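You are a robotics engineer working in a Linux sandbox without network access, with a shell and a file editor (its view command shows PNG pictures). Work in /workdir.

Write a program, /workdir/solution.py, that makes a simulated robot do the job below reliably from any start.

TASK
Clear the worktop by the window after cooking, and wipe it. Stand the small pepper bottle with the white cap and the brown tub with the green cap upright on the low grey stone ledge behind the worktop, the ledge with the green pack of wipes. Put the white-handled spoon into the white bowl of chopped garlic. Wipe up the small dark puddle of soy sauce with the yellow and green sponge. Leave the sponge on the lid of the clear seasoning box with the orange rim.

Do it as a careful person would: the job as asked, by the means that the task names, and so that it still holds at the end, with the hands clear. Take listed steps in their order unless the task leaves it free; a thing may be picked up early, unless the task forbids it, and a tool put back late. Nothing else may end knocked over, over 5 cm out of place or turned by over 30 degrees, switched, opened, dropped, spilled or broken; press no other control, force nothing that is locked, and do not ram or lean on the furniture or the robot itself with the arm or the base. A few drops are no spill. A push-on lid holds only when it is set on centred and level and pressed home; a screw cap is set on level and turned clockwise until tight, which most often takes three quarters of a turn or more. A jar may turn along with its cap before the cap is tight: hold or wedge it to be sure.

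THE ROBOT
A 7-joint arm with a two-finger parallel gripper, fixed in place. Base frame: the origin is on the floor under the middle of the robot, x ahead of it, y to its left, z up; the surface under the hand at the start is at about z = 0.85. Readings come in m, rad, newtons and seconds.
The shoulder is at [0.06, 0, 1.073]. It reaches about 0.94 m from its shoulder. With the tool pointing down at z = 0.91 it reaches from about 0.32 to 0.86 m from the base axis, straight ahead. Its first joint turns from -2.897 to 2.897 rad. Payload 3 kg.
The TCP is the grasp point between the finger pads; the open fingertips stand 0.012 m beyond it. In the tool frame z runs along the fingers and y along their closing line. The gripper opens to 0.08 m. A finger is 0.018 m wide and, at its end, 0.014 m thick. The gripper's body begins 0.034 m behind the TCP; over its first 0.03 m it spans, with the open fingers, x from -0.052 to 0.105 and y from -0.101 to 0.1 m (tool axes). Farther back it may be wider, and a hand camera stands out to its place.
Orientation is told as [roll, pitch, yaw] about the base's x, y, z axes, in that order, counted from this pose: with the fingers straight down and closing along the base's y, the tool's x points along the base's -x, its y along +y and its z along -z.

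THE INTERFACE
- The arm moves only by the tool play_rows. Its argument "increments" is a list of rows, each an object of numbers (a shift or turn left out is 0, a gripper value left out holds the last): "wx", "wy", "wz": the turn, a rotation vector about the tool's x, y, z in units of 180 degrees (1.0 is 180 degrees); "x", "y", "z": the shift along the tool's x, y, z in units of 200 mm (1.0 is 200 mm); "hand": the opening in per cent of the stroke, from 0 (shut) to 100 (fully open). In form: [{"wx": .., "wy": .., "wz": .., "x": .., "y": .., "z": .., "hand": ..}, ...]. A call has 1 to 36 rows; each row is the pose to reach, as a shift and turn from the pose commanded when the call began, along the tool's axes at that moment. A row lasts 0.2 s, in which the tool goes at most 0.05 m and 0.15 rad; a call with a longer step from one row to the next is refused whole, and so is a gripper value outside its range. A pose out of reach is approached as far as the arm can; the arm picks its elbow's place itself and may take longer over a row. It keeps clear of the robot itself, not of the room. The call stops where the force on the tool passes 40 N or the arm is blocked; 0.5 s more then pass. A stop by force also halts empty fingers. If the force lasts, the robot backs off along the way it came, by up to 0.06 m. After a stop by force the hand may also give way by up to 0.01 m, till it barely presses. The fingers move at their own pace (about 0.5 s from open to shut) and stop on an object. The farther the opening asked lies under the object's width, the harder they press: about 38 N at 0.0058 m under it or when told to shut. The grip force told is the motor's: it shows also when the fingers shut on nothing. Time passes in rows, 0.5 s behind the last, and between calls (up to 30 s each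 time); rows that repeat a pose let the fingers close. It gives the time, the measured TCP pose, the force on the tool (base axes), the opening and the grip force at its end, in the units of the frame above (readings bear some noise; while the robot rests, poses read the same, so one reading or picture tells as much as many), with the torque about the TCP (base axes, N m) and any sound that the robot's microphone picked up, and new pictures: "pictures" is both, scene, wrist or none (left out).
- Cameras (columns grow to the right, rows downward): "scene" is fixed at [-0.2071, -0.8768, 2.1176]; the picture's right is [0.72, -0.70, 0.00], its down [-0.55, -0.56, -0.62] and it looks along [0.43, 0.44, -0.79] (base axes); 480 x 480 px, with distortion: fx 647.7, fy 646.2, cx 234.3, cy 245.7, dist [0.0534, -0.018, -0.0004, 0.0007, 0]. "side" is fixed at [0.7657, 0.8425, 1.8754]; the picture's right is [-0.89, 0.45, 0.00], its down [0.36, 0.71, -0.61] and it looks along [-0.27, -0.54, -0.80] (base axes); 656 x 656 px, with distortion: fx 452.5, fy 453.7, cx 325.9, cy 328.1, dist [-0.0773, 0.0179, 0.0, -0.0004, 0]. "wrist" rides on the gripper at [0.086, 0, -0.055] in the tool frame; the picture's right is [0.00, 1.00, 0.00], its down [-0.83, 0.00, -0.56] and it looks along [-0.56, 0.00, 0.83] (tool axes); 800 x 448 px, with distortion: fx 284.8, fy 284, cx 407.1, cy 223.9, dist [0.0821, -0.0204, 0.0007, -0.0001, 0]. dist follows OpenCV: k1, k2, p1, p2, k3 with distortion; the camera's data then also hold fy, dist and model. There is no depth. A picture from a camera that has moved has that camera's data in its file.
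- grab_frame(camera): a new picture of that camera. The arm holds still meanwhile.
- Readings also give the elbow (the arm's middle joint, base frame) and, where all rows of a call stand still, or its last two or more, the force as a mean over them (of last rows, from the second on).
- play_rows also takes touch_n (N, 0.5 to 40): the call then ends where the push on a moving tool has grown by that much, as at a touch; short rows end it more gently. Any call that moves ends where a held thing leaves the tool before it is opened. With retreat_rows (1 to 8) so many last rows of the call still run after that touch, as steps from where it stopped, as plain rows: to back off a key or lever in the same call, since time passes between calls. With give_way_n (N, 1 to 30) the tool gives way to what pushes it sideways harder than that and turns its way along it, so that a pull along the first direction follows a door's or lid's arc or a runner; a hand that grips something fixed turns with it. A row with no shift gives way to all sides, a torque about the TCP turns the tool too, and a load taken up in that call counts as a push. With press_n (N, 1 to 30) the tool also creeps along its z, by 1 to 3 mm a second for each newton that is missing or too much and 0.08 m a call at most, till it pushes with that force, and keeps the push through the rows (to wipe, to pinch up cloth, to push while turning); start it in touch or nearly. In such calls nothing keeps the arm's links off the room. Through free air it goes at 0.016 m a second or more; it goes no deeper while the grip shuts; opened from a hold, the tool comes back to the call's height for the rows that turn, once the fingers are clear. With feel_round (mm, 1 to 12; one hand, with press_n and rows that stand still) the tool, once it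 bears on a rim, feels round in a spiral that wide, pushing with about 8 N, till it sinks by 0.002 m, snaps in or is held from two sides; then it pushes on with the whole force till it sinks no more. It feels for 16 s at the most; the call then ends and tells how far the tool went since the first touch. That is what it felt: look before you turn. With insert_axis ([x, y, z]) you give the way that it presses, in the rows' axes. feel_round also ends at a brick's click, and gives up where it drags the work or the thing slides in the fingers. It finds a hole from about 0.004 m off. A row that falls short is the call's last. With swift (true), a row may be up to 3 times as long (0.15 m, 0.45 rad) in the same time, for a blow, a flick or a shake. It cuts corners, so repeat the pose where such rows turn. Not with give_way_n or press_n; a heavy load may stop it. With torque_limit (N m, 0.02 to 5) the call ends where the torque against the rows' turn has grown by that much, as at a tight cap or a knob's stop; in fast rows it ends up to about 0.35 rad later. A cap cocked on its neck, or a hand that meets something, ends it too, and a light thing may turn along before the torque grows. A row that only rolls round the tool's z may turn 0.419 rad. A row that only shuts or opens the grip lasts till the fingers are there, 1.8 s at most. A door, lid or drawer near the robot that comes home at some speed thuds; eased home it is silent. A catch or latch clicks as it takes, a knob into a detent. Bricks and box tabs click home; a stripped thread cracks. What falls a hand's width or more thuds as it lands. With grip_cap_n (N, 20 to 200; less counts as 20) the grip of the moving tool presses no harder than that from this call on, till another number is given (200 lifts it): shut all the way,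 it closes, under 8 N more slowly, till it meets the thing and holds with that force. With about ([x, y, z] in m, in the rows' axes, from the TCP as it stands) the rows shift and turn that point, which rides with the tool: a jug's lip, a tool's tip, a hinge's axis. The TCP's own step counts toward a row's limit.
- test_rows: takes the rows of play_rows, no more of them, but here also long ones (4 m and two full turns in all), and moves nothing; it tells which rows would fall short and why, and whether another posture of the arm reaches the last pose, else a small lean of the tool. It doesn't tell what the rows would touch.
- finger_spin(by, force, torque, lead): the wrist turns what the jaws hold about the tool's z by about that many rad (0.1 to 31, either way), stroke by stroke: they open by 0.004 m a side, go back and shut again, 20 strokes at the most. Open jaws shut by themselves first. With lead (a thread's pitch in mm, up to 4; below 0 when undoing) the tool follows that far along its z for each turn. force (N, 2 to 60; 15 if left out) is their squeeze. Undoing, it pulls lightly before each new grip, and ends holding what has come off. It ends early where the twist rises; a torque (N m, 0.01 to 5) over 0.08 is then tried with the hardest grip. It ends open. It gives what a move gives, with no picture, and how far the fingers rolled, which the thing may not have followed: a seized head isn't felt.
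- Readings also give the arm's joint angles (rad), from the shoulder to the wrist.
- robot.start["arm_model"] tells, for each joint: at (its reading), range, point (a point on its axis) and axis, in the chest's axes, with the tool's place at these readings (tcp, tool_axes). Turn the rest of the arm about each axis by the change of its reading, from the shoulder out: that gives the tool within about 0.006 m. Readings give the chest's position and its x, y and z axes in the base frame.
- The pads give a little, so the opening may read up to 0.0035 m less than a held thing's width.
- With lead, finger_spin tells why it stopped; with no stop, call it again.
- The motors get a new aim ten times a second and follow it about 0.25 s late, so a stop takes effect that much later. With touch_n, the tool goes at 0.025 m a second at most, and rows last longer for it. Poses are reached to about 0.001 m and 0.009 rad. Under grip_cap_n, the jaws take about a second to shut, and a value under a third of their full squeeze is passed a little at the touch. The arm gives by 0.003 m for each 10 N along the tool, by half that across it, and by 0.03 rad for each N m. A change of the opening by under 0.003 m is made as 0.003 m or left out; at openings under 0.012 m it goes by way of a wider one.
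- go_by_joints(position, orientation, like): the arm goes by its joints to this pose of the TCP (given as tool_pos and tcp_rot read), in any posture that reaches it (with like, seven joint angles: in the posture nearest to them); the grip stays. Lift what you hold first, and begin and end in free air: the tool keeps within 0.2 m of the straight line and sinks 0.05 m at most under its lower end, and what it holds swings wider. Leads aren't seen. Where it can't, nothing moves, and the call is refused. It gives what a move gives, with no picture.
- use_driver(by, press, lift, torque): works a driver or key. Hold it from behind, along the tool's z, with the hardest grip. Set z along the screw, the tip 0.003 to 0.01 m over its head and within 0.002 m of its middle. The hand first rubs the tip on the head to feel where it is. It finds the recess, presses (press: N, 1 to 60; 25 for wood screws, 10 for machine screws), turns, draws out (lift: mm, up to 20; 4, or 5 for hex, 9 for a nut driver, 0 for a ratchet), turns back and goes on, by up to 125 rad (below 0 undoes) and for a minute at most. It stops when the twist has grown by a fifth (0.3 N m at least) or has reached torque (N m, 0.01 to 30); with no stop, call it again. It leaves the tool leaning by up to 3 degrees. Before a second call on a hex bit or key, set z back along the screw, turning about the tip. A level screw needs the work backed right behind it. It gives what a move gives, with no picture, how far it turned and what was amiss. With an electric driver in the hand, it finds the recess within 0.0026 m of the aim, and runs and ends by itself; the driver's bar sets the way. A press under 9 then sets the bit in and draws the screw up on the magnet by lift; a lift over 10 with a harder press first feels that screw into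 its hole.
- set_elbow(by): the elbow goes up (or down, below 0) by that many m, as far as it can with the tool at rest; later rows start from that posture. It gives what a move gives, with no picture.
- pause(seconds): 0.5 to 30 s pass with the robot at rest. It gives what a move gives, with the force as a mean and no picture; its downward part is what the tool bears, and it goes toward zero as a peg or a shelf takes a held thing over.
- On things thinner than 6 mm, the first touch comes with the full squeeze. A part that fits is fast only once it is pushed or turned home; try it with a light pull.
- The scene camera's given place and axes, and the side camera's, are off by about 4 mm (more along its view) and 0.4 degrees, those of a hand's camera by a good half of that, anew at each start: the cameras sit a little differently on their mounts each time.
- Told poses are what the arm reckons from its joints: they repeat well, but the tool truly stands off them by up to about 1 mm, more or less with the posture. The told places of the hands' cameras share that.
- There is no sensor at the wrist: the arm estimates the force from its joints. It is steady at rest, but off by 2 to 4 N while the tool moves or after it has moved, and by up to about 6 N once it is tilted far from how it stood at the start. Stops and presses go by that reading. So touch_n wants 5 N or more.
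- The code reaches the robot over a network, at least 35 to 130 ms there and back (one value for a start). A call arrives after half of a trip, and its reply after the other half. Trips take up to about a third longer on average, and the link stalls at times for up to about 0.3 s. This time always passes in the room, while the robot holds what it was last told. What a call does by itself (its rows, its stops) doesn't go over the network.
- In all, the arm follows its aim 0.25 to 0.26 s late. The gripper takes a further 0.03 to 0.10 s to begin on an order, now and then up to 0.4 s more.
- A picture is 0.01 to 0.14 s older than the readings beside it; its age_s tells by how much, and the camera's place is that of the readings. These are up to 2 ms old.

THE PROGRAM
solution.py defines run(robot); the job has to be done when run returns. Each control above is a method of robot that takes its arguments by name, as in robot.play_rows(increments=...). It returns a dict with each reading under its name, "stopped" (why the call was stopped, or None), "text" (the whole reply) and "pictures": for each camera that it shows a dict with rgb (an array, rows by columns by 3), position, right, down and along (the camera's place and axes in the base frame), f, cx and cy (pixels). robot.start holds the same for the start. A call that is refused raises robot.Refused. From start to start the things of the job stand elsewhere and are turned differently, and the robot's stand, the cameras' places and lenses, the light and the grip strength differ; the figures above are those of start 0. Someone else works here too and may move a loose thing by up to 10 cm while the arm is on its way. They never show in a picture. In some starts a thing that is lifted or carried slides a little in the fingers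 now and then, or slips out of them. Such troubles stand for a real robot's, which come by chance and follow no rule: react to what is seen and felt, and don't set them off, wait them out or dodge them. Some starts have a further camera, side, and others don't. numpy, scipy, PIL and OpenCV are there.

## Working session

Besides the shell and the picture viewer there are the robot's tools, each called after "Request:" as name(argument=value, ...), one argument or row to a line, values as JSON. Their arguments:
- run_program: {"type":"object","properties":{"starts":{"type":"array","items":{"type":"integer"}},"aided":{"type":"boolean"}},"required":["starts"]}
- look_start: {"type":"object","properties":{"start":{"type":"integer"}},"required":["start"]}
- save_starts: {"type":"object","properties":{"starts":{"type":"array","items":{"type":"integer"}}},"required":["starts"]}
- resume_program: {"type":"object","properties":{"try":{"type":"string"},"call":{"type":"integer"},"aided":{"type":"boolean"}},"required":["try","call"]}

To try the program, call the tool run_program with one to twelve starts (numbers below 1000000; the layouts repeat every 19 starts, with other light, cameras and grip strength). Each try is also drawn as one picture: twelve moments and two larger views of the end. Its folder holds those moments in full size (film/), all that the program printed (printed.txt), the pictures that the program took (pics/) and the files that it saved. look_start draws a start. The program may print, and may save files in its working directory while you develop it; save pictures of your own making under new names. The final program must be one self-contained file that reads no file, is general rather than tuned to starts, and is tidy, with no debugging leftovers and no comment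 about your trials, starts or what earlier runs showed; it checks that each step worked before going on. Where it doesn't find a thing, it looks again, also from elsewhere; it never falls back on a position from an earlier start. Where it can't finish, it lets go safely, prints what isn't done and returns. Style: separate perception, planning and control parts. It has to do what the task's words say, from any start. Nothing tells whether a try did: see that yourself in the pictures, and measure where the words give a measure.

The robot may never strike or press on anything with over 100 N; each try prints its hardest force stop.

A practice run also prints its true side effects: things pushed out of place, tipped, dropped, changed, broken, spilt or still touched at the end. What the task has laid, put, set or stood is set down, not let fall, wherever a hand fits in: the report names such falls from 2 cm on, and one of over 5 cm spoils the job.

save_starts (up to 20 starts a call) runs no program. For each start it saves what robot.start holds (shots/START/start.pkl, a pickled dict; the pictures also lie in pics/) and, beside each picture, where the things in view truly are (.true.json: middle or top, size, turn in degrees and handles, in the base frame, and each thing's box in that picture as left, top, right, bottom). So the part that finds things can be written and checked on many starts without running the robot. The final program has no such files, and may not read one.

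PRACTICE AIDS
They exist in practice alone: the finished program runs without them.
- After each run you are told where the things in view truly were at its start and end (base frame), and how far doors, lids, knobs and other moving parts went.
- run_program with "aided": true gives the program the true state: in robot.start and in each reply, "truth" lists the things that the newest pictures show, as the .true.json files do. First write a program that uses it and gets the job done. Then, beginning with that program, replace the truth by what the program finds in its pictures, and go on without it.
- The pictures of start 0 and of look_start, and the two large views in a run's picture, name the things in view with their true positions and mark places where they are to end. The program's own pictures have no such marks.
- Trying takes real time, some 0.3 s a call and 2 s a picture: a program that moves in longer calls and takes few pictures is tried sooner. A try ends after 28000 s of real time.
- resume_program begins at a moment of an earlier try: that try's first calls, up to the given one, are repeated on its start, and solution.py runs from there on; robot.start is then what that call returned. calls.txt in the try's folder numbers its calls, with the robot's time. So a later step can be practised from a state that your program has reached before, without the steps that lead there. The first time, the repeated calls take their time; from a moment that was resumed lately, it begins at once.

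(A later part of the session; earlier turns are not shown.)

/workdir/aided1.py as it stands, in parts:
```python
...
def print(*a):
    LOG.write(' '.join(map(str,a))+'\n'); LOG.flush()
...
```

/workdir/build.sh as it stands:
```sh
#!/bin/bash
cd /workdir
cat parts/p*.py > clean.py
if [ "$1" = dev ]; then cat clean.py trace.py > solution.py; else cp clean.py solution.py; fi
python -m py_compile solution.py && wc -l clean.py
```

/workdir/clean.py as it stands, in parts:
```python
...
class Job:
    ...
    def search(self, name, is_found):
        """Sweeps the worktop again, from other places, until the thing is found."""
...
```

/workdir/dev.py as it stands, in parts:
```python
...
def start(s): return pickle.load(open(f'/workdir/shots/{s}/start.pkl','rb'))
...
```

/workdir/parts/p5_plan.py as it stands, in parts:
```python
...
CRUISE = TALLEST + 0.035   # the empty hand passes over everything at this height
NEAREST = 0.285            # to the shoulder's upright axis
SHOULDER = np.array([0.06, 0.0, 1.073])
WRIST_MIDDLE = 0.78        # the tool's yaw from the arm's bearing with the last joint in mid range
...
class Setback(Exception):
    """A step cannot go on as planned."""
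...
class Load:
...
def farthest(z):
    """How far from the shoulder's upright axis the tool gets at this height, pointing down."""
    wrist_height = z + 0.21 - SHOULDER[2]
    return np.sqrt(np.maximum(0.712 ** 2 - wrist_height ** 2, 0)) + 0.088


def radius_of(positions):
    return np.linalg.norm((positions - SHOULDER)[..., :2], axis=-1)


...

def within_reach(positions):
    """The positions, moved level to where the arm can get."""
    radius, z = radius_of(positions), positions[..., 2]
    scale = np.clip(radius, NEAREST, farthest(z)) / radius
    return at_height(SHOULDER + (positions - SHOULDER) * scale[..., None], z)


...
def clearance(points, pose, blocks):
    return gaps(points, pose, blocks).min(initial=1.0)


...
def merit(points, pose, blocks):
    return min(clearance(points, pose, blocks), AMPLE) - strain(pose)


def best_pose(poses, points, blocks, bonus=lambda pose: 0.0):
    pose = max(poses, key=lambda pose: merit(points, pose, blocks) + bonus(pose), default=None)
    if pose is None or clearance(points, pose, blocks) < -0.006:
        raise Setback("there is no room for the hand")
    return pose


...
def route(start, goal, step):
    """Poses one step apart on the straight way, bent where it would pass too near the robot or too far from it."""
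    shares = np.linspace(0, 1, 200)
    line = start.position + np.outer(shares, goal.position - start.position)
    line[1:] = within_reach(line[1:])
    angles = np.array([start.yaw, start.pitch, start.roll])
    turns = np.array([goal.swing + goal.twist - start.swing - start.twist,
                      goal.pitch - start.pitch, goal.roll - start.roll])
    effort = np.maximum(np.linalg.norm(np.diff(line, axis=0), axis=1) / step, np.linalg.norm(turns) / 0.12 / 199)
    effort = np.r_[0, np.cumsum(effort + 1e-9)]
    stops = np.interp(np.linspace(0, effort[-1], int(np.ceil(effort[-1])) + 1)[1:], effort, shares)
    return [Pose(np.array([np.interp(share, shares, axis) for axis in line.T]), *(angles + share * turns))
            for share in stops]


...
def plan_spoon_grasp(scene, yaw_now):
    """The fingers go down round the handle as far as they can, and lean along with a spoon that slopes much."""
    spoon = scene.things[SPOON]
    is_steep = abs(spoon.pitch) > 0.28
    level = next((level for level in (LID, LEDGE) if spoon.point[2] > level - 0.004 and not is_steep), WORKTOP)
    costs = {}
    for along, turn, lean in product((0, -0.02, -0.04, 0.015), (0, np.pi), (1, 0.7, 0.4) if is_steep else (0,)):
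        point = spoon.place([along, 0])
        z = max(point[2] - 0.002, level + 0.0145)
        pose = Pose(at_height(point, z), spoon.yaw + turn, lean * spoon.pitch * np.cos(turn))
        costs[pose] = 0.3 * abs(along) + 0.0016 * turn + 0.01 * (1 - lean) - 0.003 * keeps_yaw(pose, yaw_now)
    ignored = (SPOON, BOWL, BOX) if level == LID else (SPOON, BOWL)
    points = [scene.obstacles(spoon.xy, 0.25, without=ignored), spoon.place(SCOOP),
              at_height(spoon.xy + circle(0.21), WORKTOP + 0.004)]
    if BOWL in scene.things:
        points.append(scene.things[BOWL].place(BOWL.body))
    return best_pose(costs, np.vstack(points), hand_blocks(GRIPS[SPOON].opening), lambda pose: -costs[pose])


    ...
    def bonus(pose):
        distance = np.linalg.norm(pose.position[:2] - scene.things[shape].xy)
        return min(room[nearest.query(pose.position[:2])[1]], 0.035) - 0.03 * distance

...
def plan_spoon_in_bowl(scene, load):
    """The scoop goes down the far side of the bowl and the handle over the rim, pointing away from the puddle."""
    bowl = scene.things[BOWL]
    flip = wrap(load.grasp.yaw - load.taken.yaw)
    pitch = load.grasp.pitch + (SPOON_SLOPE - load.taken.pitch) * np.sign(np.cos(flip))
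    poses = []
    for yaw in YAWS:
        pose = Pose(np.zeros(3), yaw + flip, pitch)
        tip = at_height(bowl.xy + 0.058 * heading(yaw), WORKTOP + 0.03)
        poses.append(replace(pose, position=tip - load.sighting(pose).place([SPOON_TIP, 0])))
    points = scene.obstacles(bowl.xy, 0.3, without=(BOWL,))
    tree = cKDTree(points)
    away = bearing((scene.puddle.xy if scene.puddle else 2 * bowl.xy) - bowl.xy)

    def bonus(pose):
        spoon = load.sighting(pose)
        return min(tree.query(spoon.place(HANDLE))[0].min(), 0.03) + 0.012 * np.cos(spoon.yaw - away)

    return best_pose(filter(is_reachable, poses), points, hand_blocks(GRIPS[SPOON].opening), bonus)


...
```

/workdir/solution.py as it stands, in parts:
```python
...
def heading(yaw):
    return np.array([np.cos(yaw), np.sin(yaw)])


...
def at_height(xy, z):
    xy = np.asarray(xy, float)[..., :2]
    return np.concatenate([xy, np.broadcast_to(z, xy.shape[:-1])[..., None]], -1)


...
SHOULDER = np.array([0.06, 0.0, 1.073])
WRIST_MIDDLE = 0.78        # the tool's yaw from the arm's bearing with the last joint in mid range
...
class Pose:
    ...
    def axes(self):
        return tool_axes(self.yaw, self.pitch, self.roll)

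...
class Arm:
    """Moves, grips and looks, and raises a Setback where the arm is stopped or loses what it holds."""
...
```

```bash
cd /workdir && python - <<'E'
p='parts/p5_plan.py'; s=open(p).read()
s=s.replace('''    pose = max(poses, key=lambda pose: merit(points, pose, blocks) + bonus(pose), default=None)
    if pose is None or clearance(points, pose, blocks) < -0.006:
        raise Setback("there is no room for the hand")
''','''    pose = max(filter(is_reachable, poses), key=lambda pose: merit(points, pose, blocks) + bonus(pose), default=None)
    if pose is None or clearance(points, pose, blocks) < -0.006:
        raise Setback("there is no room for the hand within reach")
''')
s=s.replace("best_pose(filter(is_reachable, poses), points,","best_pose(poses, points,")
s=s.replace("product((0, -0.02, -0.04, 0.015), (0, np.pi)","product((0, -0.02, -0.04, 0.012, 0.023), (0, np.pi)")
s=s.replace("z = max(point[2] - 0.002, level + 0.0145)","z = max(point[2], level + 0.0145)")
open(p,'w').write(s)
E
./build.sh dev; python t13.py 2>&1 | cut -c1-150 | head -64; cat summ.py
```

```text
1255 clean.py
start12 
  pepper(0.02 -0.11 0.931 y75 tw0.3 c18) (0.29 -0.10 0.966 y32 tw-0.4 c31) h1.10 
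  tub(-0.07 0.22 0.915 y105 tw0.0 c37) (0.20 0.30 0.950 y92 tw0.1 c38) h0.99 
  spoon(0.05 0.00 0.946 y112 tw0.7 c27)  gl(0.01 -0.33 1.068 y30 tw0.1 c27) (0.05 -0.29 0.935 y150 tw2.0 c45) h1.02 True 
  sponge(-0.07 -0.63 0.873 y-28 tw-0.2 c68) (-0.08 -0.39 0.873 y62 tw0.9 c14) (-0.07 -0.46 0.873 y62 tw1.1 c14) h0.91 (-0.00 0.00 0.955 y60 tw-0.3 c55
start13 
  pepper(-0.01 -0.11 0.931 y90 tw0.7 c34) (0.20 0.28 0.966 y91 tw0.2 c40) h1.08 
  tub(-0.07 0.14 0.915 y75 tw-0.1 c19) (0.30 -0.04 0.950 y61 tw0.1 c31) h1.05 
  spoon(-0.06 -0.00 0.948 y27 tw-0.7 c50)  gl(-0.07 -0.18 1.068 y15 tw-0.4 c50) (-0.06 -0.18 0.929 y-75 tw-2.0 c64) h1.01 True 
  sponge(-0.04 -0.71 0.873 y-27 tw-0.3 c20) (-0.07 -0.53 0.873 y76 tw1.3 c12) (-0.08 -0.46 0.873 y76 tw1.2 c12) h0.91 (-0.00 0.00 0.955 y75 tw0.2 c46)
start14 
  pepper(0.01 -0.11 0.931 y90 tw0.8 c20) (0.29 -0.10 0.966 y31 tw-0.2 c24) h1.11 
  tub(-0.03 0.22 0.915 y120 tw0.5 c35) (0.20 0.28 0.950 y91 tw0.2 c27) h0.99 
  spoon(0.01 0.01 0.947 y163 tw1.8 c30)  gl(-0.03 -0.17 1.068 y15 tw-0.3 c30) (0.00 -0.18 0.925 y-90 tw-2.1 c58) h1.07 True 
  sponge(-0.06 -0.75 0.873 y-18 tw0.1 c45) (-0.08 -0.39 0.873 y61 tw1.1 c16) (-0.07 -0.46 0.873 y61 tw1.2 c16) h0.91 (0.00 -0.00 0.955 y60 tw-0.0 c42)
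start15 
  pepper(-0.03 -0.13 0.931 y90 tw0.7 c36) (0.31 -0.10 0.966 y32 tw-0.3 c31) h1.11 
  tub(-0.07 0.15 0.915 y90 tw-0.0 c19) (0.20 0.30 0.950 y92 tw0.1 c29) h1.04 
  spoon(-0.07 -0.02 0.951 y30 tw-0.7 c51)  gl(-0.02 -0.20 1.068 y15 tw-0.3 c51) (0.01 -0.20 0.929 y-90 tw-2.2 c55) h1.01 True 
  sponge(-0.08 -0.69 0.873 y15 tw0.6 c68) (-0.07 -0.52 0.873 y17 tw0.5 c8) (-0.07 -0.45 0.873 y17 tw0.4 c8) h0.91 (-0.00 0.00 0.955 y30 tw-0.7 c52) 1s
start16 
  pepper(0.02 -0.12 0.931 y60 tw0.4 c11) (0.29 -0.10 0.966 y32 tw-0.2 c33) h1.10 
  tub(-0.04 0.20 0.915 y75 tw-0.1 c25) (0.20 0.28 0.950 y62 tw-0.2 c36) h1.03 
  spoon(0.02 0.04 0.946 y103 tw0.8 c33) flip gl(-0.06 -0.19 1.068 y0 tw-0.4 c33) (-0.03 -0.20 0.938 y75 tw0.9 c104) h1.02 True 
  sponge(-0.07 -0.58 0.873 y-50 tw-0.6 c57) (-0.07 -0.52 0.873 y77 tw1.6 c12) (-0.08 -0.45 0.873 y77 tw1.5 c12) h0.91 (-0.00 0.00 0.955 y75 tw0.4 c49)
start17 
  pepper(-0.01 -0.11 0.931 y90 tw0.7 c25) (0.29 -0.10 0.966 y31 tw-0.3 c28) h1.10 
  tub(-0.04 0.22 0.915 y90 tw0.0 c35) (0.20 0.28 0.950 y91 tw0.2 c36) h0.99 
  spoon(0.03 -0.04 0.946 y-9 tw-1.2 c48) flip gl(0.02 -0.19 1.068 y-15 tw-0.9 c48) (0.05 -0.21 0.941 y60 tw0.4 c62) h1.02 True 
  sponge(-0.04 -0.57 0.873 y-32 tw-0.5 c25) (-0.07 -0.53 0.873 y61 tw1.1 c16) (-0.08 -0.46 0.873 y61 tw1.0 c16) h0.91 (0.00 -0.00 0.955 y60 tw-0.1 c54
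start18 
  pepper(-0.03 -0.12 0.931 y75 tw0.7 c23) (0.29 -0.10 0.966 y32 tw-0.2 c26) h1.11 
  tub(-0.07 0.17 0.915 y60 tw-0.4 c28) (0.20 0.28 0.950 y62 tw-0.2 c28) h1.04 
  spoon(0.03 0.04 0.946 y48 tw-0.2 c38) flip gl(-0.07 -0.16 1.068 y0 tw-0.5 c38) (-0.04 -0.17 0.933 y75 tw0.8 c73) h1.01 True 
  sponge(-0.09 -0.67 0.873 y-51 tw-0.5 c40) (-0.07 -0.53 0.873 y62 tw1.3 c12) (-0.08 -0.46 0.873 y62 tw1.2 c12) h0.91 (-0.00 -0.00 0.955 y60 tw0.1 c41
start19 
  pepper(0.01 -0.14 0.931 y90 tw1.1 c24) (0.28 -0.10 0.966 y31 tw-0.1 c27) h1.10 
  tub(-0.03 0.18 0.915 y135 tw1.1 c23) (0.20 0.30 0.950 y61 tw-0.2 c42) h1.02 
  spoon(0.01 0.00 0.946 y91 tw0.8 c28)  gl(-0.01 -0.21 1.068 y0 tw-0.3 c28) (0.00 -0.23 0.936 y-90 tw-1.8 c76) h1.08 True 
  sponge(-0.06 -0.70 0.873 y-69 tw-0.8 c37) (-0.08 -0.53 0.873 y61 tw1.3 c18) (-0.08 -0.46 0.873 y61 tw1.3 c18) h0.91 (-0.00 -0.00 0.955 y60 tw0.3 c41
start21 
  pepper(0.02 -0.11 0.931 y105 tw1.1 c11) (0.29 -0.10 0.966 y32 tw-0.2 c29) h1.11 
  tub(-0.05 0.18 0.915 y45 tw-0.8 c25) (0.20 0.28 0.950 y62 tw-0.3 c25) h1.04 
  spoon(0.03 0.04 0.946 y56 tw-0.2 c37) flip gl(0.02 -0.35 1.068 y30 tw0.4 c37) (0.03 -0.20 0.932 y60 tw0.5 c67) h1.01 True 
  sponge(-0.09 -0.62 0.873 y-53 tw-0.6 c29) (-0.07 -0.52 0.873 y62 tw1.3 c12) (-0.08 -0.45 0.873 y62 tw1.2 c12) h0.91 (-0.00 0.00 0.955 y60 tw-0.1 c44
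start22 
  pepper(0.01 -0.12 0.931 y75 tw0.7 c33) (0.28 -0.03 0.966 y61 tw0.3 c28) h1.10 
  tub(-0.07 0.17 0.915 y60 tw-0.4 c23) (0.20 0.29 0.950 y61 tw-0.2 c33) h1.03 
  spoon(0.04 0.03 0.946 y79 tw0.4 c34)  gl(0.00 -0.18 1.068 y0 tw-0.5 c34) (0.01 -0.19 0.947 y-90 tw-2.0 c72) h1.09 True 
  sponge(-0.06 -0.67 0.873 y10 tw0.5 c64) (-0.07 -0.53 0.873 y61 tw1.3 c11) (-0.07 -0.46 0.873 y61 tw1.2 c11) h0.91 (0.00 0.01 0.955 y60 tw0.1 c54) 1s
start26 
  pepper(0.07 -0.11 0.931 y60 tw0.3 c5) (0.29 -0.10 0.966 y32 tw-0.2 c31) h1.10 
  tub(-0.02 0.19 0.915 y30 tw-0.9 c27) (0.20 0.28 0.950 y92 tw0.3 c32) h1.04 
  spoon(-0.02 0.04 0.946 y-54 tw-2.1 c48)  gl(-0.06 -0.11 1.068 y-15 tw-1.0 c48) (-0.09 -0.12 0.939 y-75 tw-2.0 c34) h1.02 True 
  sponge(-0.04 -0.67 0.873 y-12 tw0.0 c26) (-0.07 -0.39 0.873 y-43 tw-0.8 c18) (-0.07 -0.46 0.873 y-43 tw-0.7 c18) h0.94 (0.00 -0.00 0.955 y0 tw-1.0 c
start29 
  pepper(0.02 -0.12 0.931 y75 tw0.1 c12) (0.29 -0.10 0.966 y32 tw-0.5 c29) h1.11 
  tub(-0.07 0.21 0.915 y105 tw-0.1 c36) (0.20 0.28 0.950 y92 tw-0.0 c27) h1.01 
  spoon(-0.02 0.00 0.946 y152 tw1.1 c52)  gl(0.04 -0.17 1.068 y-180 tw2.1 c52) (0.05 -0.34 0.930 y105 tw1.3 c24) h1.02 True 
  sponge(-0.07 -0.71 0.873 y-8 tw0.2 c67) (-0.04 -0.41 0.873 y62 tw0.9 c14) (-0.08 -0.46 0.873 y62 tw1.1 c14) h0.91 (-0.00 -0.00 0.955 y60 tw-0.5 c41)
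import sys,glob,re
for d in sorted(glob.glob(sys.argv[1]+'*'),key=lambda d:int(d.split('start')[-1])):
    L=open(d+'/log.txt').read().split('\n'); print('==',d,L[-2][:14], open(d+'/printed.txt').read().strip()[:200])
    sc=[];cl=[];st=[];lo=[]
    for l in L:
        if re.search(r'!!|STOP|WIDTH|SHORT|LOWELBOW|SOUND|Traceback',l) or (re.search(r' find\w* ',l) and l.endswith('None')): print('  ',l[6:200])
        m=re.search(r' find(_again)? (\w\w\w\w?).*s(\d\.\d\d)\)$',l)
        if m and float(m[3])<0.46: sc.append(m[2]+('+' if m[1] else '')+m[3])
        m=re.search(r'clearance (\S+)',l)
        if m and float(m[1])<0.01: cl.append(m[1])
        m=re.search(r'stain_left.*-> (\S+)',l)
        if m: st.append(m[1])
        m=re.search(r'lower  P\(\S+ \S+ (\S+).*-> (\w)\w+ P\(\S+ \S+ (\S+).* w(\S+)',l)
        if m and float(m[4])<0.07 and abs(float(m[4])-0.036)>0.0008: lo.append('%s%+.0f/w%.0f'%(m[2],1000*(float(m[3])-float(m[1])),1000*float(m[4])))
    print('   low',*sc,'| clear',*cl,'| stain',*st,'| lower',*lo)
```

```bash
cd /workdir && ./build.sh >/dev/null && cat >> solution.py <<'E'


def run(robot):
    arm = Arm(robot); here = arm.pose
    print([j['range'] for j in robot.start['arm_model']['joints']] if 'joints' in robot.start['arm_model'] else robot.start['arm_model'])
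    with open('probe.txt', 'w') as f:
      for z in (0.866, 0.93, 1.0, 1.1, 1.17):
        for b in (-0.8, 0.0, 0.8):
          for tw in (-2.0, -0.8, 0.8):
            poses = [Pose(at_height(SHOULDER[:2] + r * heading(b), z), b + WRIST_MIDDLE + tw) for r in np.arange(0.32, 0.195, -0.01)]
            rows = [dict(zip(("x", "y", "z", "wx", "wy", "wz"), np.r_[(p.position - here.position) @ here.axes / 0.2, Rotation.from_matrix(here.axes.T @ p.axes).as_rotvec() / np.pi].tolist())) for p in poses]
            f.write('%s %s %s %s\n' % (z, b, tw, robot.test_rows(increments=rows)['text'].replace('\n', ' | ')))
E
```

```text
(no output)
```

Request:
run_program(
  starts=[0],
  aided=true,
)

```text
start 0: the program ran to its end; ended at 5 s after 45 calls; force stops 0; side effects: sponge was laid on the spill, not wiped over it; picture: runs/021_start0/film.png
truly, at the start (base frame, m): white pepper bottle middle [0.45, -0.131, 0.903], turned -42.0 degrees; stone ledge top [0.74, 0.23, 0.885], turned -90.0 degrees; chicken powder tub middle [0.411, 0.188, 0.895], turned 97.0 degrees; white-handled spoon middle [0.448, 0.044, 0.934], turned 91.0 degrees; white bowl middle [0.442, -0.291, 0.884], turned -80.0 degrees; sponge middle [0.377, -0.697, 0.866]; seasoning box top top [0.436, 0.006, 0.932], turned -90.0 degrees; lid middle [0.411, 0.188, 0.935], turned 97.0 degrees; wipes pack lid middle [0.622, 0.146, 0.951], turned to -0.0 degrees (shut 0.0, open 150.0); wipes lid frame middle [0.622, 0.147, 0.947], turned -90.0 degrees; seasoning box lid middle [0.436, 0.006, 0.93], turned to -0.0 degrees (shut 0.0, open 105.0); seasoning box clasp middle [0.534, 0.006, 0.935], turned to 88.0 degrees (shut 0.0, open 90.0); kitchen wipes pack middle [0.62,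 0.147, 0.915]; pepper cup middle [0.393, 0.036, 0.889], turned -90.0 degrees; stock cup middle [0.472, 0.036, 0.889], turned -90.0 degrees; little plastic spoon middle [0.431, 0.006, 0.886], turned -142.0 degrees
truly, at the end (base frame, m): white pepper bottle middle [0.45, -0.131, 0.903], turned -42.0 degrees; stone ledge top [0.74, 0.23, 0.885], turned -90.0 degrees; chicken powder tub middle [0.411, 0.188, 0.895], turned 97.0 degrees; white-handled spoon middle [0.448, 0.044, 0.934], turned 91.0 degrees; white bowl middle [0.442, -0.291, 0.884], turned -80.0 degrees; sponge middle [0.377, -0.697, 0.866]; seasoning box top top [0.436, 0.006, 0.932], turned -90.0 degrees; lid middle [0.411, 0.188, 0.935], turned 97.0 degrees; wipes pack lid middle [0.622, 0.146, 0.951], turned to -0.0 degrees (shut 0.0, open 150.0); wipes lid frame middle [0.622, 0.147, 0.947], turned -90.0 degrees; seasoning box lid middle [0.436, 0.006, 0.93], turned to -0.0 degrees (shut 0.0, open 105.0); seasoning box clasp middle [0.534, 0.006, 0.935], turned to 88.0 degrees (shut 0.0, open 90.0); kitchen wipes pack middle [0.62, 0.147, 0.915]; pepper cup middle [0.393, 0.036, 0.889], turned -90.0 degrees; stock cup middle [0.472, 0.036, 0.889], turned -90.0 degrees; little plastic spoon middle [0.431, 0.006, 0.886], turned -142.0 degrees
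truly, parts that move: wipes pack lid turns from 0 (shut) to 150 (open) degrees: -0 at the start, -0 to -0 on the way, -0 at the end; seasoning box lid turns from 0 (shut) to 105 (open) degrees: -0 at the start, -0 to -0 on the way, -0 at the end; seasoning box clasp turns from 0 (shut) to 90 (open) degrees: 88 at the start, 88 to 88 on the way, 88 at the end
{'at': [0.47194, -0.4681, 0.03107, 2.30122, 0.01449, 1.309, 0.49532], 'range': [[-2.86234, 2.86234], [-1.72788, 1.72788], [-2.86234, 2.86234], [0.10472, 3.03687], [-2.86234, 2.86234], [-0.57596, 3.12414], [-3.64774, 2.07694]], 'point': [[0.06, 0.0, 0.0], [0.06, 0.0, 0.0], [-0.067, -0.0648, 0.282], [-0.0026, -0.0291, 0.3192], [0.3418, 0.1586, 0.2992], [0.3418, 0.1586, 0.2992], [0.4191, 0.2005, 0.1922]], 'axis': [[0.0, 0.0, 1.0], [-0.4546, 0.8907, 0.0], [-0.4019, -0.2051, 0.8924], [-0.4791, 0.8777, -0.014], [0.8494, 0.4595, -0.2595], [-0.4758, 0.8795, -0.0001], [-0.0005, -0.0004, -1.0]], 'slides': [False, False, False, False, False, False, False], 'tcp': [0.4191, 0.2004, 0.0922], 'tool_axes': [[-1.0, -0.0006, 0.0005], [-0.0006, 1.0, -0.0004], [-0.0005, -0.0004, -1.0]]}
```

```bash
cd /workdir && head -c 900 runs/021_start0/probe.txt; echo; python - <<'E'
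import re
for l in open('runs/021_start0/probe.txt'):
    m=re.search(r'[Rr]ows? (\d+)',l); print(l[:16].split()[:3], 0.33-0.01*int(m[1]) if m else None, re.findall(r'joint \d|itself|body',l)[:3], end='; ')
E
```

```text
0.866 -0.8 -2.0 would fall short: row 8, 9, 10, 11, 12, 13 (row 8: joint 4 at its end (1 is at the shoulder); short by 0.009 m and 0.0 rad; another posture of the arm reaches the last pose)
0.866 -0.8 -0.8 would fall short: row 8, 9, 10, 11, 12, 13 (row 8: joint 4 at its end (1 is at the shoulder); short by 0.009 m and 0.0 rad; another posture of the arm reaches the last pose)
0.866 -0.8 0.8 would fall short: row 8, 9, 10, 11, 12, 13 (row 8: joint 4 at its end (1 is at the shoulder); short by 0.009 m and 0.0 rad; another posture of the arm reaches the last pose)
0.866 0.0 -2.0 would fall short: row 8, 9, 10, 11, 12, 13 (row 8: joint 4 at its end (1 is at the shoulder); short by 0.009 m and 0.0 rad; another posture of the arm reaches the last pose)
0.866 0.0 -0.8 would fall short: row 8, 9, 10, 11, 12, 13 (row 8: joint 4 at its end (1 is at the shoulder); short by 0.009 m and 0.0 rad; ano
['0.866', '-0.8', '-2.0'] 0.25 ['joint 4']; ['0.866', '-0.8', '-0.8'] 0.25 ['joint 4']; ['0.866', '-0.8', '0.8'] 0.25 ['joint 4']; ['0.866', '0.0', '-2.0'] 0.25 ['joint 4']; ['0.866', '0.0', '-0.8'] 0.25 ['joint 4']; ['0.866', '0.0', '0.8'] 0.25 ['joint 4']; ['0.866', '0.8', '-2.0'] 0.26 ['joint 4']; ['0.866', '0.8', '-0.8'] 0.26 ['joint 4']; ['0.866', '0.8', '0.8'] 0.27 ['body']; ['0.93', '-0.8', '-2.0'] 0.24000000000000002 ['joint 2']; ['0.93', '-0.8', '-0.8'] 0.24000000000000002 ['joint 2']; ['0.93', '-0.8', '0.8'] 0.24000000000000002 ['joint 2']; ['0.93', '0.0', '-2.0'] 0.24000000000000002 ['joint 2']; ['0.93', '0.0', '-0.8'] 0.24000000000000002 ['joint 2']; ['0.93',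 '0.0', '0.8'] 0.24000000000000002 ['joint 2']; ['0.93', '0.8', '-2.0'] 0.26 ['body']; ['0.93', '0.8', '-0.8'] 0.26 ['body']; ['0.93', '0.8', '0.8'] 0.25 ['body']; ['1.0', '-0.8', '-2.0'] 0.2 ['joint 2']; ['1.0', '-0.8', '-0.8'] 0.21000000000000002 ['body']; ['1.0', '-0.8', '0.8'] 0.2 ['joint 2']; ['1.0', '0.0', '-2.0'] 0.2 ['joint 2']; ['1.0', '0.0', '-0.8'] 0.21000000000000002 ['body']; ['1.0', '0.0', '0.8'] 0.2 ['joint 2']; ['1.0', '0.8', '-2.0'] 0.23 ['body']; ['1.0', '0.8', '-0.8'] 0.23 ['body']; ['1.0', '0.8', '0.8'] 0.21000000000000002 ['body']; ['1.1', '-0.8', '-2.0'] None []; ['1.1', '-0.8', '-0.8'] None []; ['1.1', '-0.8', '0.8'] None []; ['1.1', '0.0', '-2.0'] None []; ['1.1', '0.0', '-0.8'] None []; ['1.1', '0.0', '0.8'] None []; ['1.1', '0.8', '-2.0'] None []; ['1.1', '0.8', '-0.8'] None []; ['1.1', '0.8', '0.8'] None []; ['1.17', '-0.8', '-2.0'] None []; ['1.17', '-0.8', '-0.8'] None []; ['1.17', '-0.8', '0.8'] None []; ['1.17', '0.0', '-2.0'] None []; ['1.17', '0.0', '-0.8'] None []; ['1.17', '0.0', '0.8'] None []; ['1.17', '0.8', '-2.0'] None []; ['1.17', '0.8', '-0.8'] None []; ['1.17', '0.8', '0.8'] None []; 
```

```bash
cd /workdir && python - <<'E'
p='parts/p5_plan.py'; s=open(p).read()
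s=s.replace('''NEAREST = 0.285            # to the shoulder's upright axis
''','''NEAREST = 0.262            # that the tool gets to the shoulder's upright axis
BERTH = 0.285              # what it keeps from that axis when it need not come nearer
''')
s=s.replace('''def within_reach(positions):
    """The positions, moved level to where the arm can get."""
    radius, z = radius_of(positions), positions[..., 2]
    scale = np.clip(radius, NEAREST, farthest(z)) / radius
''','''def within_reach(positions, nearest=BERTH):
    """The positions, moved level to where the arm can get."""
    radius, z = radius_of(positions), positions[..., 2]
    scale = np.clip(radius, nearest, farthest(z)) / radius
''')
s=s.replace('''    line[1:] = within_reach(line[1:])
''','''    line[1:] = within_reach(line[1:], np.clip(radius_of(line[[0, -1]]).min(), NEAREST, BERTH))
''')
open(p,'w').write(s)
E
./build.sh dev
```

```text
1256 clean.py
```

Request:
run_program(
  starts=[62,63,64,65,66,67],
)

```text
start 62: the program ran to its end; ended at 294 s after 186 calls; force stops 0; side effects: none; picture: runs/022_start62/film.png
truly, at the start (base frame, m): white pepper bottle middle [0.362, 0.277, 0.903], turned 49.0 degrees; stone ledge top [0.325, 0.721, 0.885], turned -45.0 degrees; chicken powder tub middle [0.156, 0.445, 0.895], turned -41.0 degrees; white-handled spoon middle [0.26, 0.365, 0.94], turned 79.0 degrees; white bowl middle [0.461, 0.154, 0.884], turned 13.0 degrees; sponge middle [0.624, -0.112, 0.866]; seasoning box top top [0.268, 0.348, 0.932], turned -45.0 degrees; lid middle [0.156, 0.445, 0.935], turned -41.0 degrees; wipes pack lid middle [0.301, 0.578, 0.951], turned to -0.0 degrees (shut 0.0, open 150.0); wipes lid frame middle [0.3, 0.579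, 0.947], turned -45.0 degrees; seasoning box lid middle [0.268, 0.348, 0.93], turned to -0.0 degrees (shut 0.0, open 105.0); kitchen wipes pack middle [0.299, 0.578, 0.915]; seasoning box clasp middle [0.338, 0.418, 0.935], turned to 88.0 degrees (shut 0.0, open 90.0); stock cup middle [0.273, 0.395, 0.889], turned -45.0 degrees; pepper cup middle [0.217, 0.339, 0.889], turned -45.0 degrees; lid middle [0.438, 0.415, 0.973], turned -45.0 degrees
truly, at the end (base frame, m): white pepper bottle middle [0.548, 0.456, 0.938], turned -2.0 degrees; stone ledge top [0.325, 0.721, 0.885], turned -45.0 degrees; chicken powder tub middle [0.219, 0.69, 0.93], turned 95.0 degrees; white-handled spoon middle [0.434, 0.189, 0.914], turned -44.0 degrees; white bowl middle [0.461, 0.154, 0.884], turned 13.0 degrees; sponge middle [0.273, 0.357, 0.949]; seasoning box top top [0.268, 0.348, 0.932], turned -45.0 degrees; seasoning box lid middle [0.268, 0.348, 0.93], turned to -0.0 degrees (shut 0.0, open 105.0); seasoning box clasp middle [0.338, 0.418, 0.935], turned to 88.0 degrees (shut 0.0, open 90.0); lid middle [0.438, 0.415, 0.973], turned -45.0 degrees; stock cup middle [0.273, 0.395, 0.889], turned -45.0 degrees; five-spice jar middle [0.438, 0.415, 0.933], turned -45.0 degrees; sugar cup middle [0.317, 0.351, 0.889], turned -45.0 degrees; little plastic spoon middle [0.265, 0.344, 0.886], turned -97.0 degrees; seasoning box middle [0.27, 0.35, 0.889], turned -45.0 degrees; pepper cup middle [0.217, 0.339, 0.889], turned -45.0 degrees
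truly, parts that move: wipes pack lid turns from 0 (shut) to 150 (open) degrees: -0 at the start, -0 to -0 on the way, -0 at the end; seasoning box lid turns from 0 (shut) to 105 (open) degrees: -0 at the start, -0 to -0 on the way, -0 at the end; seasoning box clasp turns from 0 (shut) to 90 (open) degrees: 88 at the start, 88 to 88 on the way, 88 at the end; light switch rocker turns from -7 (shut) to 7 (open) degrees: 7 at the start, 7 to 7 on the way, 7 at the end; narrow cupboard door turns from 0 (shut) to 108 (open) degrees: 0 at the start, 0 to 0 on the way, 0 at the end; window handle turns from 0 (shut) to 90 (open) degrees: 0 at the start, 0 to 0 on the way, 0 at the end
All done.

start 63: the program ran to its end; ended at 298 s after 184 calls; force stops 0; side effects: none; picture: runs/022_start63/film.png
truly, at the start (base frame, m): white pepper bottle middle [0.399, -0.1, 0.903], turned 3.0 degrees; stone ledge top [0.74, 0.23, 0.885], turned -90.0 degrees; chicken powder tub middle [0.38, 0.17, 0.895], turned -90.0 degrees; white-handled spoon middle [0.423, 0.053, 0.94], turned -8.0 degrees; white bowl middle [0.398, -0.257, 0.884], turned -11.0 degrees; sponge middle [0.346, -0.679, 0.866]; seasoning box top top [0.436, 0.006, 0.932], turned -90.0 degrees; lid middle [0.38, 0.17, 0.935], turned -90.0 degrees; seasoning box lid middle [0.436, 0.006, 0.93], turned to -0.0 degrees (shut 0.0, open 105.0); wipes pack lid middle [0.622, 0.146, 0.951], turned to -0.0 degrees (shut 0.0, open 150.0); wipes lid frame middle [0.622, 0.147, 0.947], turned -90.0 degrees; pepper cup middle [0.393, 0.036, 0.889], turned -90.0 degrees; seasoning box clasp middle [0.534, 0.006, 0.935], turned to 88.0 degrees (shut 0.0, open 90.0); stock cup middle [0.472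, 0.036, 0.889], turned -90.0 degrees; kitchen wipes pack middle [0.62, 0.147, 0.915]; little plastic spoon middle [0.431, 0.006, 0.886], turned -142.0 degrees
truly, at the end (base frame, m): white pepper bottle middle [0.704, 0.011, 0.938], turned -26.0 degrees; stone ledge top [0.74, 0.23, 0.885], turned -90.0 degrees; chicken powder tub middle [0.635, 0.308, 0.93], turned -144.0 degrees; white-handled spoon middle [0.388, -0.213, 0.913], turned -76.0 degrees; white bowl middle [0.398, -0.257, 0.884], turned -11.0 degrees; sponge middle [0.438, 0.007, 0.949]; seasoning box top top [0.436, 0.006, 0.932], turned -90.0 degrees; seasoning box lid middle [0.436, 0.006, 0.93], turned to -0.0 degrees (shut 0.0, open 105.0); seasoning box clasp middle [0.534, 0.006, 0.935], turned to 88.0 degrees (shut 0.0, open 90.0); lid middle [0.604, -0.066, 0.973], turned -90.0 degrees; stock cup middle [0.472, 0.036, 0.889], turned -90.0 degrees; sugar cup middle [0.472, -0.026, 0.889], turned -90.0 degrees; seasoning box middle [0.439, 0.006, 0.889], turned -90.0 degrees; five-spice jar middle [0.604, -0.066, 0.933], turned -90.0 degrees; pepper cup middle [0.393, 0.036, 0.889], turned -90.0 degrees; salt cup middle [0.393, -0.026, 0.889], turned -90.0 degrees
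truly, parts that move: seasoning box lid turns from 0 (shut) to 105 (open) degrees: -0 at the start, -0 to -0 on the way, -0 at the end; wipes pack lid turns from 0 (shut) to 150 (open) degrees: -0 at the start, -0 to -0 on the way, -0 at the end; seasoning box clasp turns from 0 (shut) to 90 (open) degrees: 88 at the start, 88 to 88 on the way, 88 at the end; light switch rocker turns from -7 (shut) to 7 (open) degrees: 7 at the start, 7 to 7 on the way, 7 at the end; hob power key slides from 0 (shut) to 2 (open) mm: -0 at the start, -0 to -0 on the way, -0 at the end; narrow cupboard door turns from 0 (shut) to 108 (open) degrees: 0 at the start, 0 to 0 on the way, 0 at the end
All done.

start 64: the program ran to its end; ended at 294 s after 177 calls; force stops 0; side effects: none; picture: runs/022_start64/film.png
truly, at the start (base frame, m): white pepper bottle middle [0.392, 0.314, 0.903], turned -46.0 degrees; stone ledge top [0.325, 0.721, 0.885], turned -45.0 degrees; chicken powder tub middle [0.118, 0.472, 0.895], turned -103.0 degrees; white-handled spoon middle [0.265, 0.354, 0.94], turned -8.0 degrees; white bowl middle [0.36, 0.156, 0.884], turned -45.0 degrees; sponge middle [0.707, -0.151, 0.866]; seasoning box top top [0.268, 0.348, 0.932], turned -45.0 degrees; lid middle [0.621, 0.344, 1.111], turned -80.0 degrees; light switch rocker middle [0.676, 0.244, 0.967], turned to 7.0 degrees (shut -7.0, open 7.0); lid middle [0.392, 0.314, 0.951], turned -46.0 degrees; soy sauce bottle middle [0.621, 0.344, 1.001], turned -80.0 degrees; starch bag middle [0.684, 0.158, 0.934], turned -42.0 degrees; lid middle [0.438, 0.415, 0.973], turned -45.0 degrees; crumpled tissue middle [0.63, 0.089, 0.872], its own corners [[0.615, 0.059, 0.854],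 [0.636, 0.08, 0.853], [0.662, 0.128, 0.851], [0.609, 0.113, 0.864]], 26% lying open; five-spice jar middle [0.438, 0.415, 0.933], turned -45.0 degrees; seasoning box lid middle [0.268, 0.348, 0.93], turned to -0.0 degrees (shut 0.0, open 105.0)
truly, at the end (base frame, m): white pepper bottle middle [0.489, 0.512, 0.938], turned -45.0 degrees; stone ledge top [0.325, 0.721, 0.885], turned -45.0 degrees; chicken powder tub middle [0.217, 0.689, 0.93], turned -131.0 degrees; white-handled spoon middle [0.323, 0.181, 0.913], turned -29.0 degrees; white bowl middle [0.36, 0.156, 0.884], turned -45.0 degrees; sponge middle [0.272, 0.349, 0.949]; seasoning box top top [0.268, 0.348, 0.932], turned -45.0 degrees; seasoning box lid middle [0.268, 0.348, 0.93], turned to -0.0 degrees (shut 0.0, open 105.0); seasoning box clasp middle [0.338, 0.418, 0.935], turned to 88.0 degrees (shut 0.0, open 90.0); lid middle [0.438, 0.415, 0.973], turned -45.0 degrees; sugar cup middle [0.317, 0.351, 0.889], turned -45.0 degrees; stock cup middle [0.273, 0.395, 0.889], turned -45.0 degrees; five-spice jar middle [0.438, 0.415, 0.933], turned -45.0 degrees; seasoning box middle [0.27, 0.35, 0.889], turned -45.0 degrees; salt cup middle [0.261, 0.295, 0.889], turned -45.0 degrees; pepper cup middle [0.217, 0.339, 0.889], turned -45.0 degrees
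truly, parts that move: light switch rocker turns from -7 (shut) to 7 (open) degrees: 7 at the start, 7 to 7 on the way, 7 at the end; seasoning box lid turns from 0 (shut) to 105 (open) degrees: -0 at the start, -0 to -0 on the way, -0 at the end; seasoning box clasp turns from 0 (shut) to 90 (open) degrees: 88 at the start, 88 to 88 on the way, 88 at the end; wipes pack lid turns from 0 (shut) to 150 (open) degrees: -0 at the start, -0 to -0 on the way, -0 at the end; narrow cupboard door turns from 0 (shut) to 108 (open) degrees: 0 at the start, 0 to 0 on the way, 0 at the end
All done.

start 65: the program ran to its end; ended at 282 s after 177 calls; force stops 0; side effects: none; picture: runs/022_start65/film.png
truly, at the start (base frame, m): white pepper bottle middle [0.375, 0.368, 0.903], turned -168.0 degrees; stone ledge top [0.325, 0.792, 0.885], turned -45.0 degrees; chicken powder tub middle [0.144, 0.547, 0.895], turned -134.0 degrees; white-handled spoon middle [0.233, 0.433, 0.94], turned 24.0 degrees; white bowl middle [0.452, 0.209, 0.884], turned -116.0 degrees; sponge middle [0.741, -0.095, 0.866]; seasoning box top top [0.268, 0.419, 0.932], turned -45.0 degrees; lid middle [0.375, 0.368, 0.951], turned -168.0 degrees; seasoning box lid middle [0.268, 0.419, 0.93], turned to -0.0 degrees (shut 0.0, open 105.0); salt cup middle [0.261, 0.365, 0.889], turned -45.0 degrees; little plastic spoon middle [0.265, 0.415, 0.886], turned -97.0 degrees; pepper cup middle [0.217, 0.409, 0.889], turned -45.0 degrees; seasoning box middle [0.27, 0.421, 0.889], turned -45.0 degrees; sugar cup middle [0.317, 0.421, 0.889], turned -45.0 degrees; seasoning box clasp middle [0.338, 0.488, 0.935], turned to 88.0 degrees (shut 0.0, open 90.0); lid middle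 [0.438, 0.486, 0.973], turned -45.0 degrees
truly, at the end (base frame, m): white pepper bottle middle [0.588, 0.545, 0.938], turned 130.0 degrees; stone ledge top [0.325, 0.792, 0.885], turned -45.0 degrees; chicken powder tub middle [0.459, 0.641, 0.93], turned -132.0 degrees; white-handled spoon middle [0.415, 0.232, 0.914], turned -31.0 degrees; white bowl middle [0.452, 0.209, 0.884], turned -116.0 degrees; sponge middle [0.269, 0.42, 0.949]; seasoning box top top [0.268, 0.419, 0.932], turned -45.0 degrees; seasoning box lid middle [0.268, 0.419, 0.93], turned to -0.0 degrees (shut 0.0, open 105.0); seasoning box clasp middle [0.338, 0.488, 0.935], turned to 88.0 degrees (shut 0.0, open 90.0); lid middle [0.438, 0.486, 0.973], turned -45.0 degrees; stock cup middle [0.273, 0.465, 0.889], turned -45.0 degrees; sugar cup middle [0.317, 0.421, 0.889], turned -45.0 degrees; seasoning box middle [0.27, 0.421, 0.889], turned -45.0 degrees; five-spice jar middle [0.438, 0.486, 0.933], turned -45.0 degrees; pepper cup middle [0.217, 0.409, 0.889], turned -45.0 degrees; salt cup middle [0.261, 0.365, 0.889], turned -45.0 degrees
truly, parts that move: seasoning box lid turns from 0 (shut) to 105 (open) degrees: -0 at the start, -0 to -0 on the way, -0 at the end; seasoning box clasp turns from 0 (shut) to 90 (open) degrees: 88 at the start, 88 to 88 on the way, 88 at the end; light switch rocker turns from -7 (shut) to 7 (open) degrees: 7 at the start, 7 to 7 on the way, 7 at the end; wipes pack lid turns from 0 (shut) to 150 (open) degrees: -0 at the start, -0 to -0 on the way, -0 at the end; hob power key slides from 0 (shut) to 2 (open) mm: -0 at the start, -0 to -0 on the way, -0 at the end; narrow cupboard door turns from 0 (shut) to 108 (open) degrees: 0 at the start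, 0 to 0 on the way, 0 at the end
All done.

start 66: the program ran to its end; ended at 294 s after 186 calls; force stops 0; side effects: none; picture: runs/022_start66/film.png
truly, at the start (base frame, m): white pepper bottle middle [0.389, 0.301, 0.903], turned -133.0 degrees; stone ledge top [0.325, 0.721, 0.885], turned -45.0 degrees; chicken powder tub middle [0.147, 0.427, 0.895], turned 96.0 degrees; white-handled spoon middle [0.233, 0.362, 0.94], turned 24.0 degrees; white bowl middle [0.416, 0.143, 0.884], turned 33.0 degrees; sponge middle [0.663, -0.196, 0.866]; seasoning box top top [0.268, 0.348, 0.932], turned -45.0 degrees; lid middle [0.147, 0.427, 0.935], turned 96.0 degrees; seasoning box lid middle [0.268, 0.348, 0.93], turned to -0.0 degrees (shut 0.0, open 105.0); pepper cup middle [0.217, 0.339, 0.889], turned -45.0 degrees; seasoning box clasp middle [0.337, 0.418, 0.935], turned to 88.0 degrees (shut 0.0, open 90.0); wipes pack lid middle [0.301, 0.578, 0.951], turned to -0.0 degrees (shut 0.0, open 150.0); wipes lid frame middle [0.3, 0.579, 0.947], turned -45.0 degrees; stock cup middle [0.273, 0.395, 0.889], turned -45.0 degrees; little plastic spoon middle [0.265, 0.344, 0.886], turned -97.0 degrees; seasoning box middle [0.27, 0.35, 0.889], turned -45.0 degrees
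truly, at the end (base frame, m): white pepper bottle middle [0.545, 0.485, 0.938], turned -169.0 degrees; chicken powder tub middle [0.215, 0.686, 0.93], turned 83.0 degrees; white-handled spoon middle [0.38, 0.162, 0.914], turned -29.0 degrees; white bowl middle [0.416, 0.143, 0.884], turned 33.0 degrees; sponge middle [0.269, 0.349, 0.949]; seasoning box top top [0.268, 0.348, 0.932], turned -45.0 degrees; seasoning box lid middle [0.268, 0.348, 0.93], turned to -0.0 degrees (shut 0.0, open 105.0); seasoning box clasp middle [0.337, 0.418, 0.935], turned to 88.0 degrees (shut 0.0, open 90.0); lid middle [0.438, 0.415, 0.973], turned -45.0 degrees; sugar cup middle [0.317, 0.351, 0.889], turned -45.0 degrees; little plastic spoon middle [0.265, 0.344, 0.886], turned -97.0 degrees; stock cup middle [0.273, 0.395, 0.889], turned -45.0 degrees; seasoning box middle [0.27, 0.35, 0.889], turned -45.0 degrees; five-spice jar middle [0.438, 0.415, 0.933], turned -45.0 degrees; salt cup middle [0.261, 0.295, 0.889], turned -45.0 degrees; pepper cup middle [0.217, 0.339, 0.889], turned -45.0 degrees
truly, parts that move: seasoning box lid turns from 0 (shut) to 105 (open) degrees: -0 at the start, -0 to -0 on the way, -0 at the end; seasoning box clasp turns from 0 (shut) to 90 (open) degrees: 88 at the start, 88 to 88 on the way, 88 at the end; wipes pack lid turns from 0 (shut) to 150 (open) degrees: -0 at the start, -0 to -0 on the way, -0 at the end; light switch rocker turns from -7 (shut) to 7 (open) degrees: 7 at the start, 7 to 7 on the way, 7 at the end; narrow cupboard door turns from 0 (shut) to 108 (open) degrees: 0 at the start, 0 to 0 on the way, 0 at the end
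All done.

start 67: the program ran to its end; ended at 318 s after 196 calls; force stops 0; side effects: none; picture: runs/022_start67/film.png
truly, at the start (base frame, m): white pepper bottle middle [0.36, 0.14, 0.903], turned -90.0 degrees; stone ledge top [0.64, 0.48, 0.885], turned -90.0 degrees; chicken powder tub middle [0.27, 0.461, 0.895], turned 133.0 degrees; white-handled spoon middle [0.281, 0.282, 0.934], turned 152.0 degrees; white bowl middle [0.365, -0.004, 0.884], turned -2.0 degrees; sponge middle [0.267, -0.456, 0.866]; seasoning box top top [0.336, 0.256, 0.932], turned -90.0 degrees; lid middle [0.582, 0.004, 1.111], turned -125.0 degrees; lid middle [0.504, 0.184, 0.973], turned -90.0 degrees; lid middle [0.36, 0.14, 0.951], turned -90.0 degrees; soy sauce bottle middle [0.582, 0.004, 1.001], turned -125.0 degrees; five-spice jar middle [0.504, 0.184, 0.933], turned -90.0 degrees; seasoning box clasp middle [0.434, 0.256, 0.935], turned to 88.0 degrees (shut 0.0, open 90.0); seasoning box lid middle [0.336, 0.256, 0.93], turned to -0.0 degrees (shut 0.0, open 105.0); light switch rocker middle [0.551, -0.106, 0.967], turned to 7.0 degrees (shut -7.0, open 7.0); sugar cup middle [0.372, 0.224, 0.889], turned -90.0 degrees
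truly, at the end (base frame, m): white pepper bottle middle [0.629, 0.158, 0.938], turned -136.0 degrees; stone ledge top [0.64, 0.48, 0.885], turned -90.0 degrees; chicken powder tub middle [0.535, 0.556, 0.93], turned 120.0 degrees; white-handled spoon middle [0.345, 0.03, 0.916], turned -61.0 degrees; white bowl middle [0.366, -0.004, 0.884], turned -3.0 degrees; sponge middle [0.336, 0.257, 0.949]; seasoning box top top [0.336, 0.256, 0.932], turned -90.0 degrees; seasoning box lid middle [0.336, 0.256, 0.93], turned to -0.0 degrees (shut 0.0, open 105.0); seasoning box clasp middle [0.434, 0.256, 0.935], turned to 88.0 degrees (shut 0.0, open 90.0); lid middle [0.504, 0.184, 0.973], turned -90.0 degrees; little plastic spoon middle [0.331, 0.256, 0.886], turned -142.0 degrees; stock cup middle [0.372, 0.286, 0.889], turned -90.0 degrees; sugar cup middle [0.372, 0.224, 0.889], turned -90.0 degrees; seasoning box middle [0.339, 0.256, 0.889], turned -90.0 degrees; pepper cup middle [0.293, 0.286, 0.889], turned -90.0 degrees; salt cup middle [0.293, 0.224, 0.889], turned -90.0 degrees
truly, parts that move: seasoning box clasp turns from 0 (shut) to 90 (open) degrees: 88 at the start, 88 to 88 on the way, 88 at the end; seasoning box lid turns from 0 (shut) to 105 (open) degrees: -0 at the start, -0 to -0 on the way, -0 at the end; light switch rocker turns from -7 (shut) to 7 (open) degrees: 7 at the start, 7 to 7 on the way, 7 at the end; wipes pack lid turns from 0 (shut) to 150 (open) degrees: -0 at the start, -0 to -0 on the way, -0 at the end; narrow cupboard door turns from 0 (shut) to 108 (open) degrees: 0 at the start, 0 to 0 on the way, 0 at the end; window handle turns from 0 (shut) to 90 (open) degrees: 0 at the start, 0 to 0 on the way, 0 at the end
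All done.
```

```bash
cd /workdir; python summ.py runs/022 | cut -c1-230
```

```text
== runs/022_start62   712 t 294.1  All done.
   t 253.4 find_again seasoning box S(0.272 0.352 0.930 y44 p0 s0.62) -> None
   low seas+0.39 | clear | stain 0.035 | lower T+12/w46 T+12/w53 F+0/w14 T+12/w39 T+9/w39
== runs/022_start63   762 t 298.0  All done.
   t   8.0    unwind [ 2.18 -0.73 -0.31  2.18 -0.2   1.66  0.42] [ 2.18 -0.73 -0.31  2.18 -0.2   1.66  0.42] 0.0s 0.0000  SHORT 
   t   8.0    unwind [ 2.18 -0.73 -0.31  2.18 -0.2   1.66  0.42] [ 2.18 -0.73 -0.31  2.18 -0.2   1.66  0.42] 0.0s 0.0000  SHORT 
   t 257.1 find_again seasoning box S(0.437 0.007 0.930 y2 p0 s0.63) -> None
   low seas+0.37 | clear | stain 0.031 | lower T+12/w45 T+14/w54 F-1/w14 T+13/w38 T+7/w39
== runs/022_start64   730 t 294.2  All done.
   low seas+0.43 | clear 0.005 0.002 | stain 0.034 | lower T+13/w54 T+12/w54 F+0/w14 T+12/w39 T+7/w39
== runs/022_start65   695 t 281.8  All done.
   t 120.1    unwind [ 1.15  0.03  0.27  2.05 -0.01  1.07  0.64] [ 1.15  0.03  0.27  2.05 -0.01  1.07  0.64] 1.0s 0.0003  SHORT LOAD
   t 246.9 find_again seasoning box S(0.272 0.422 0.930 y44 p0 s0.65) -> None
   low pack0.45 seas+0.37 | clear 0.009 | stain 0.033 | lower T+12/w46 T+12/w54 F+0/w13 T+13/w38 T+12/w38
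== runs/022_start66   763 t 294.4  All done.
   t 252.2 find_again seasoning box S(0.269 0.347 0.930 y46 p0 s0.65) -> None
   low seas+0.39 | clear 0.005 0.005 | stain 0.025 | lower T+12/w53 T+12/w54 F+0/w14 T+12/w39 T+11/w39
== runs/022_start67   796 t 317.9  All done.
   t 188.5 find_again bowl S(0.364 -0.004 0.918 y0 p0 s0.87) -> None
   t 218.6    unwind [-0.52 -0.96 -0.32  2.58 -0.26  1.5  -0.03] [-0.52 -0.96 -0.32  2.58 -0.26  1.5  -0.03] 0.0s 0.0000  SHORT 
   t 218.6    unwind [-0.52 -0.96 -0.32  2.58 -0.26  1.5  -0.03] [-0.52 -0.96 -0.32  2.58 -0.26  1.5  -0.03] 0.0s 0.0000  SHORT 
   t 247.5    unwind [-0.28 -0.66 -0.4   3.03 -0.35  0.76 -1.42] [-0.27 -0.67 -0.42  3.03 -0.37  0.77 -1.41] 0.9s 0.0005  SHORT LOAD
   low pack0.43 | clear | stain 0.023 | lower T+13/w46 T+12/w54 F-1/w15 T+13/w39 T+12/w39
```

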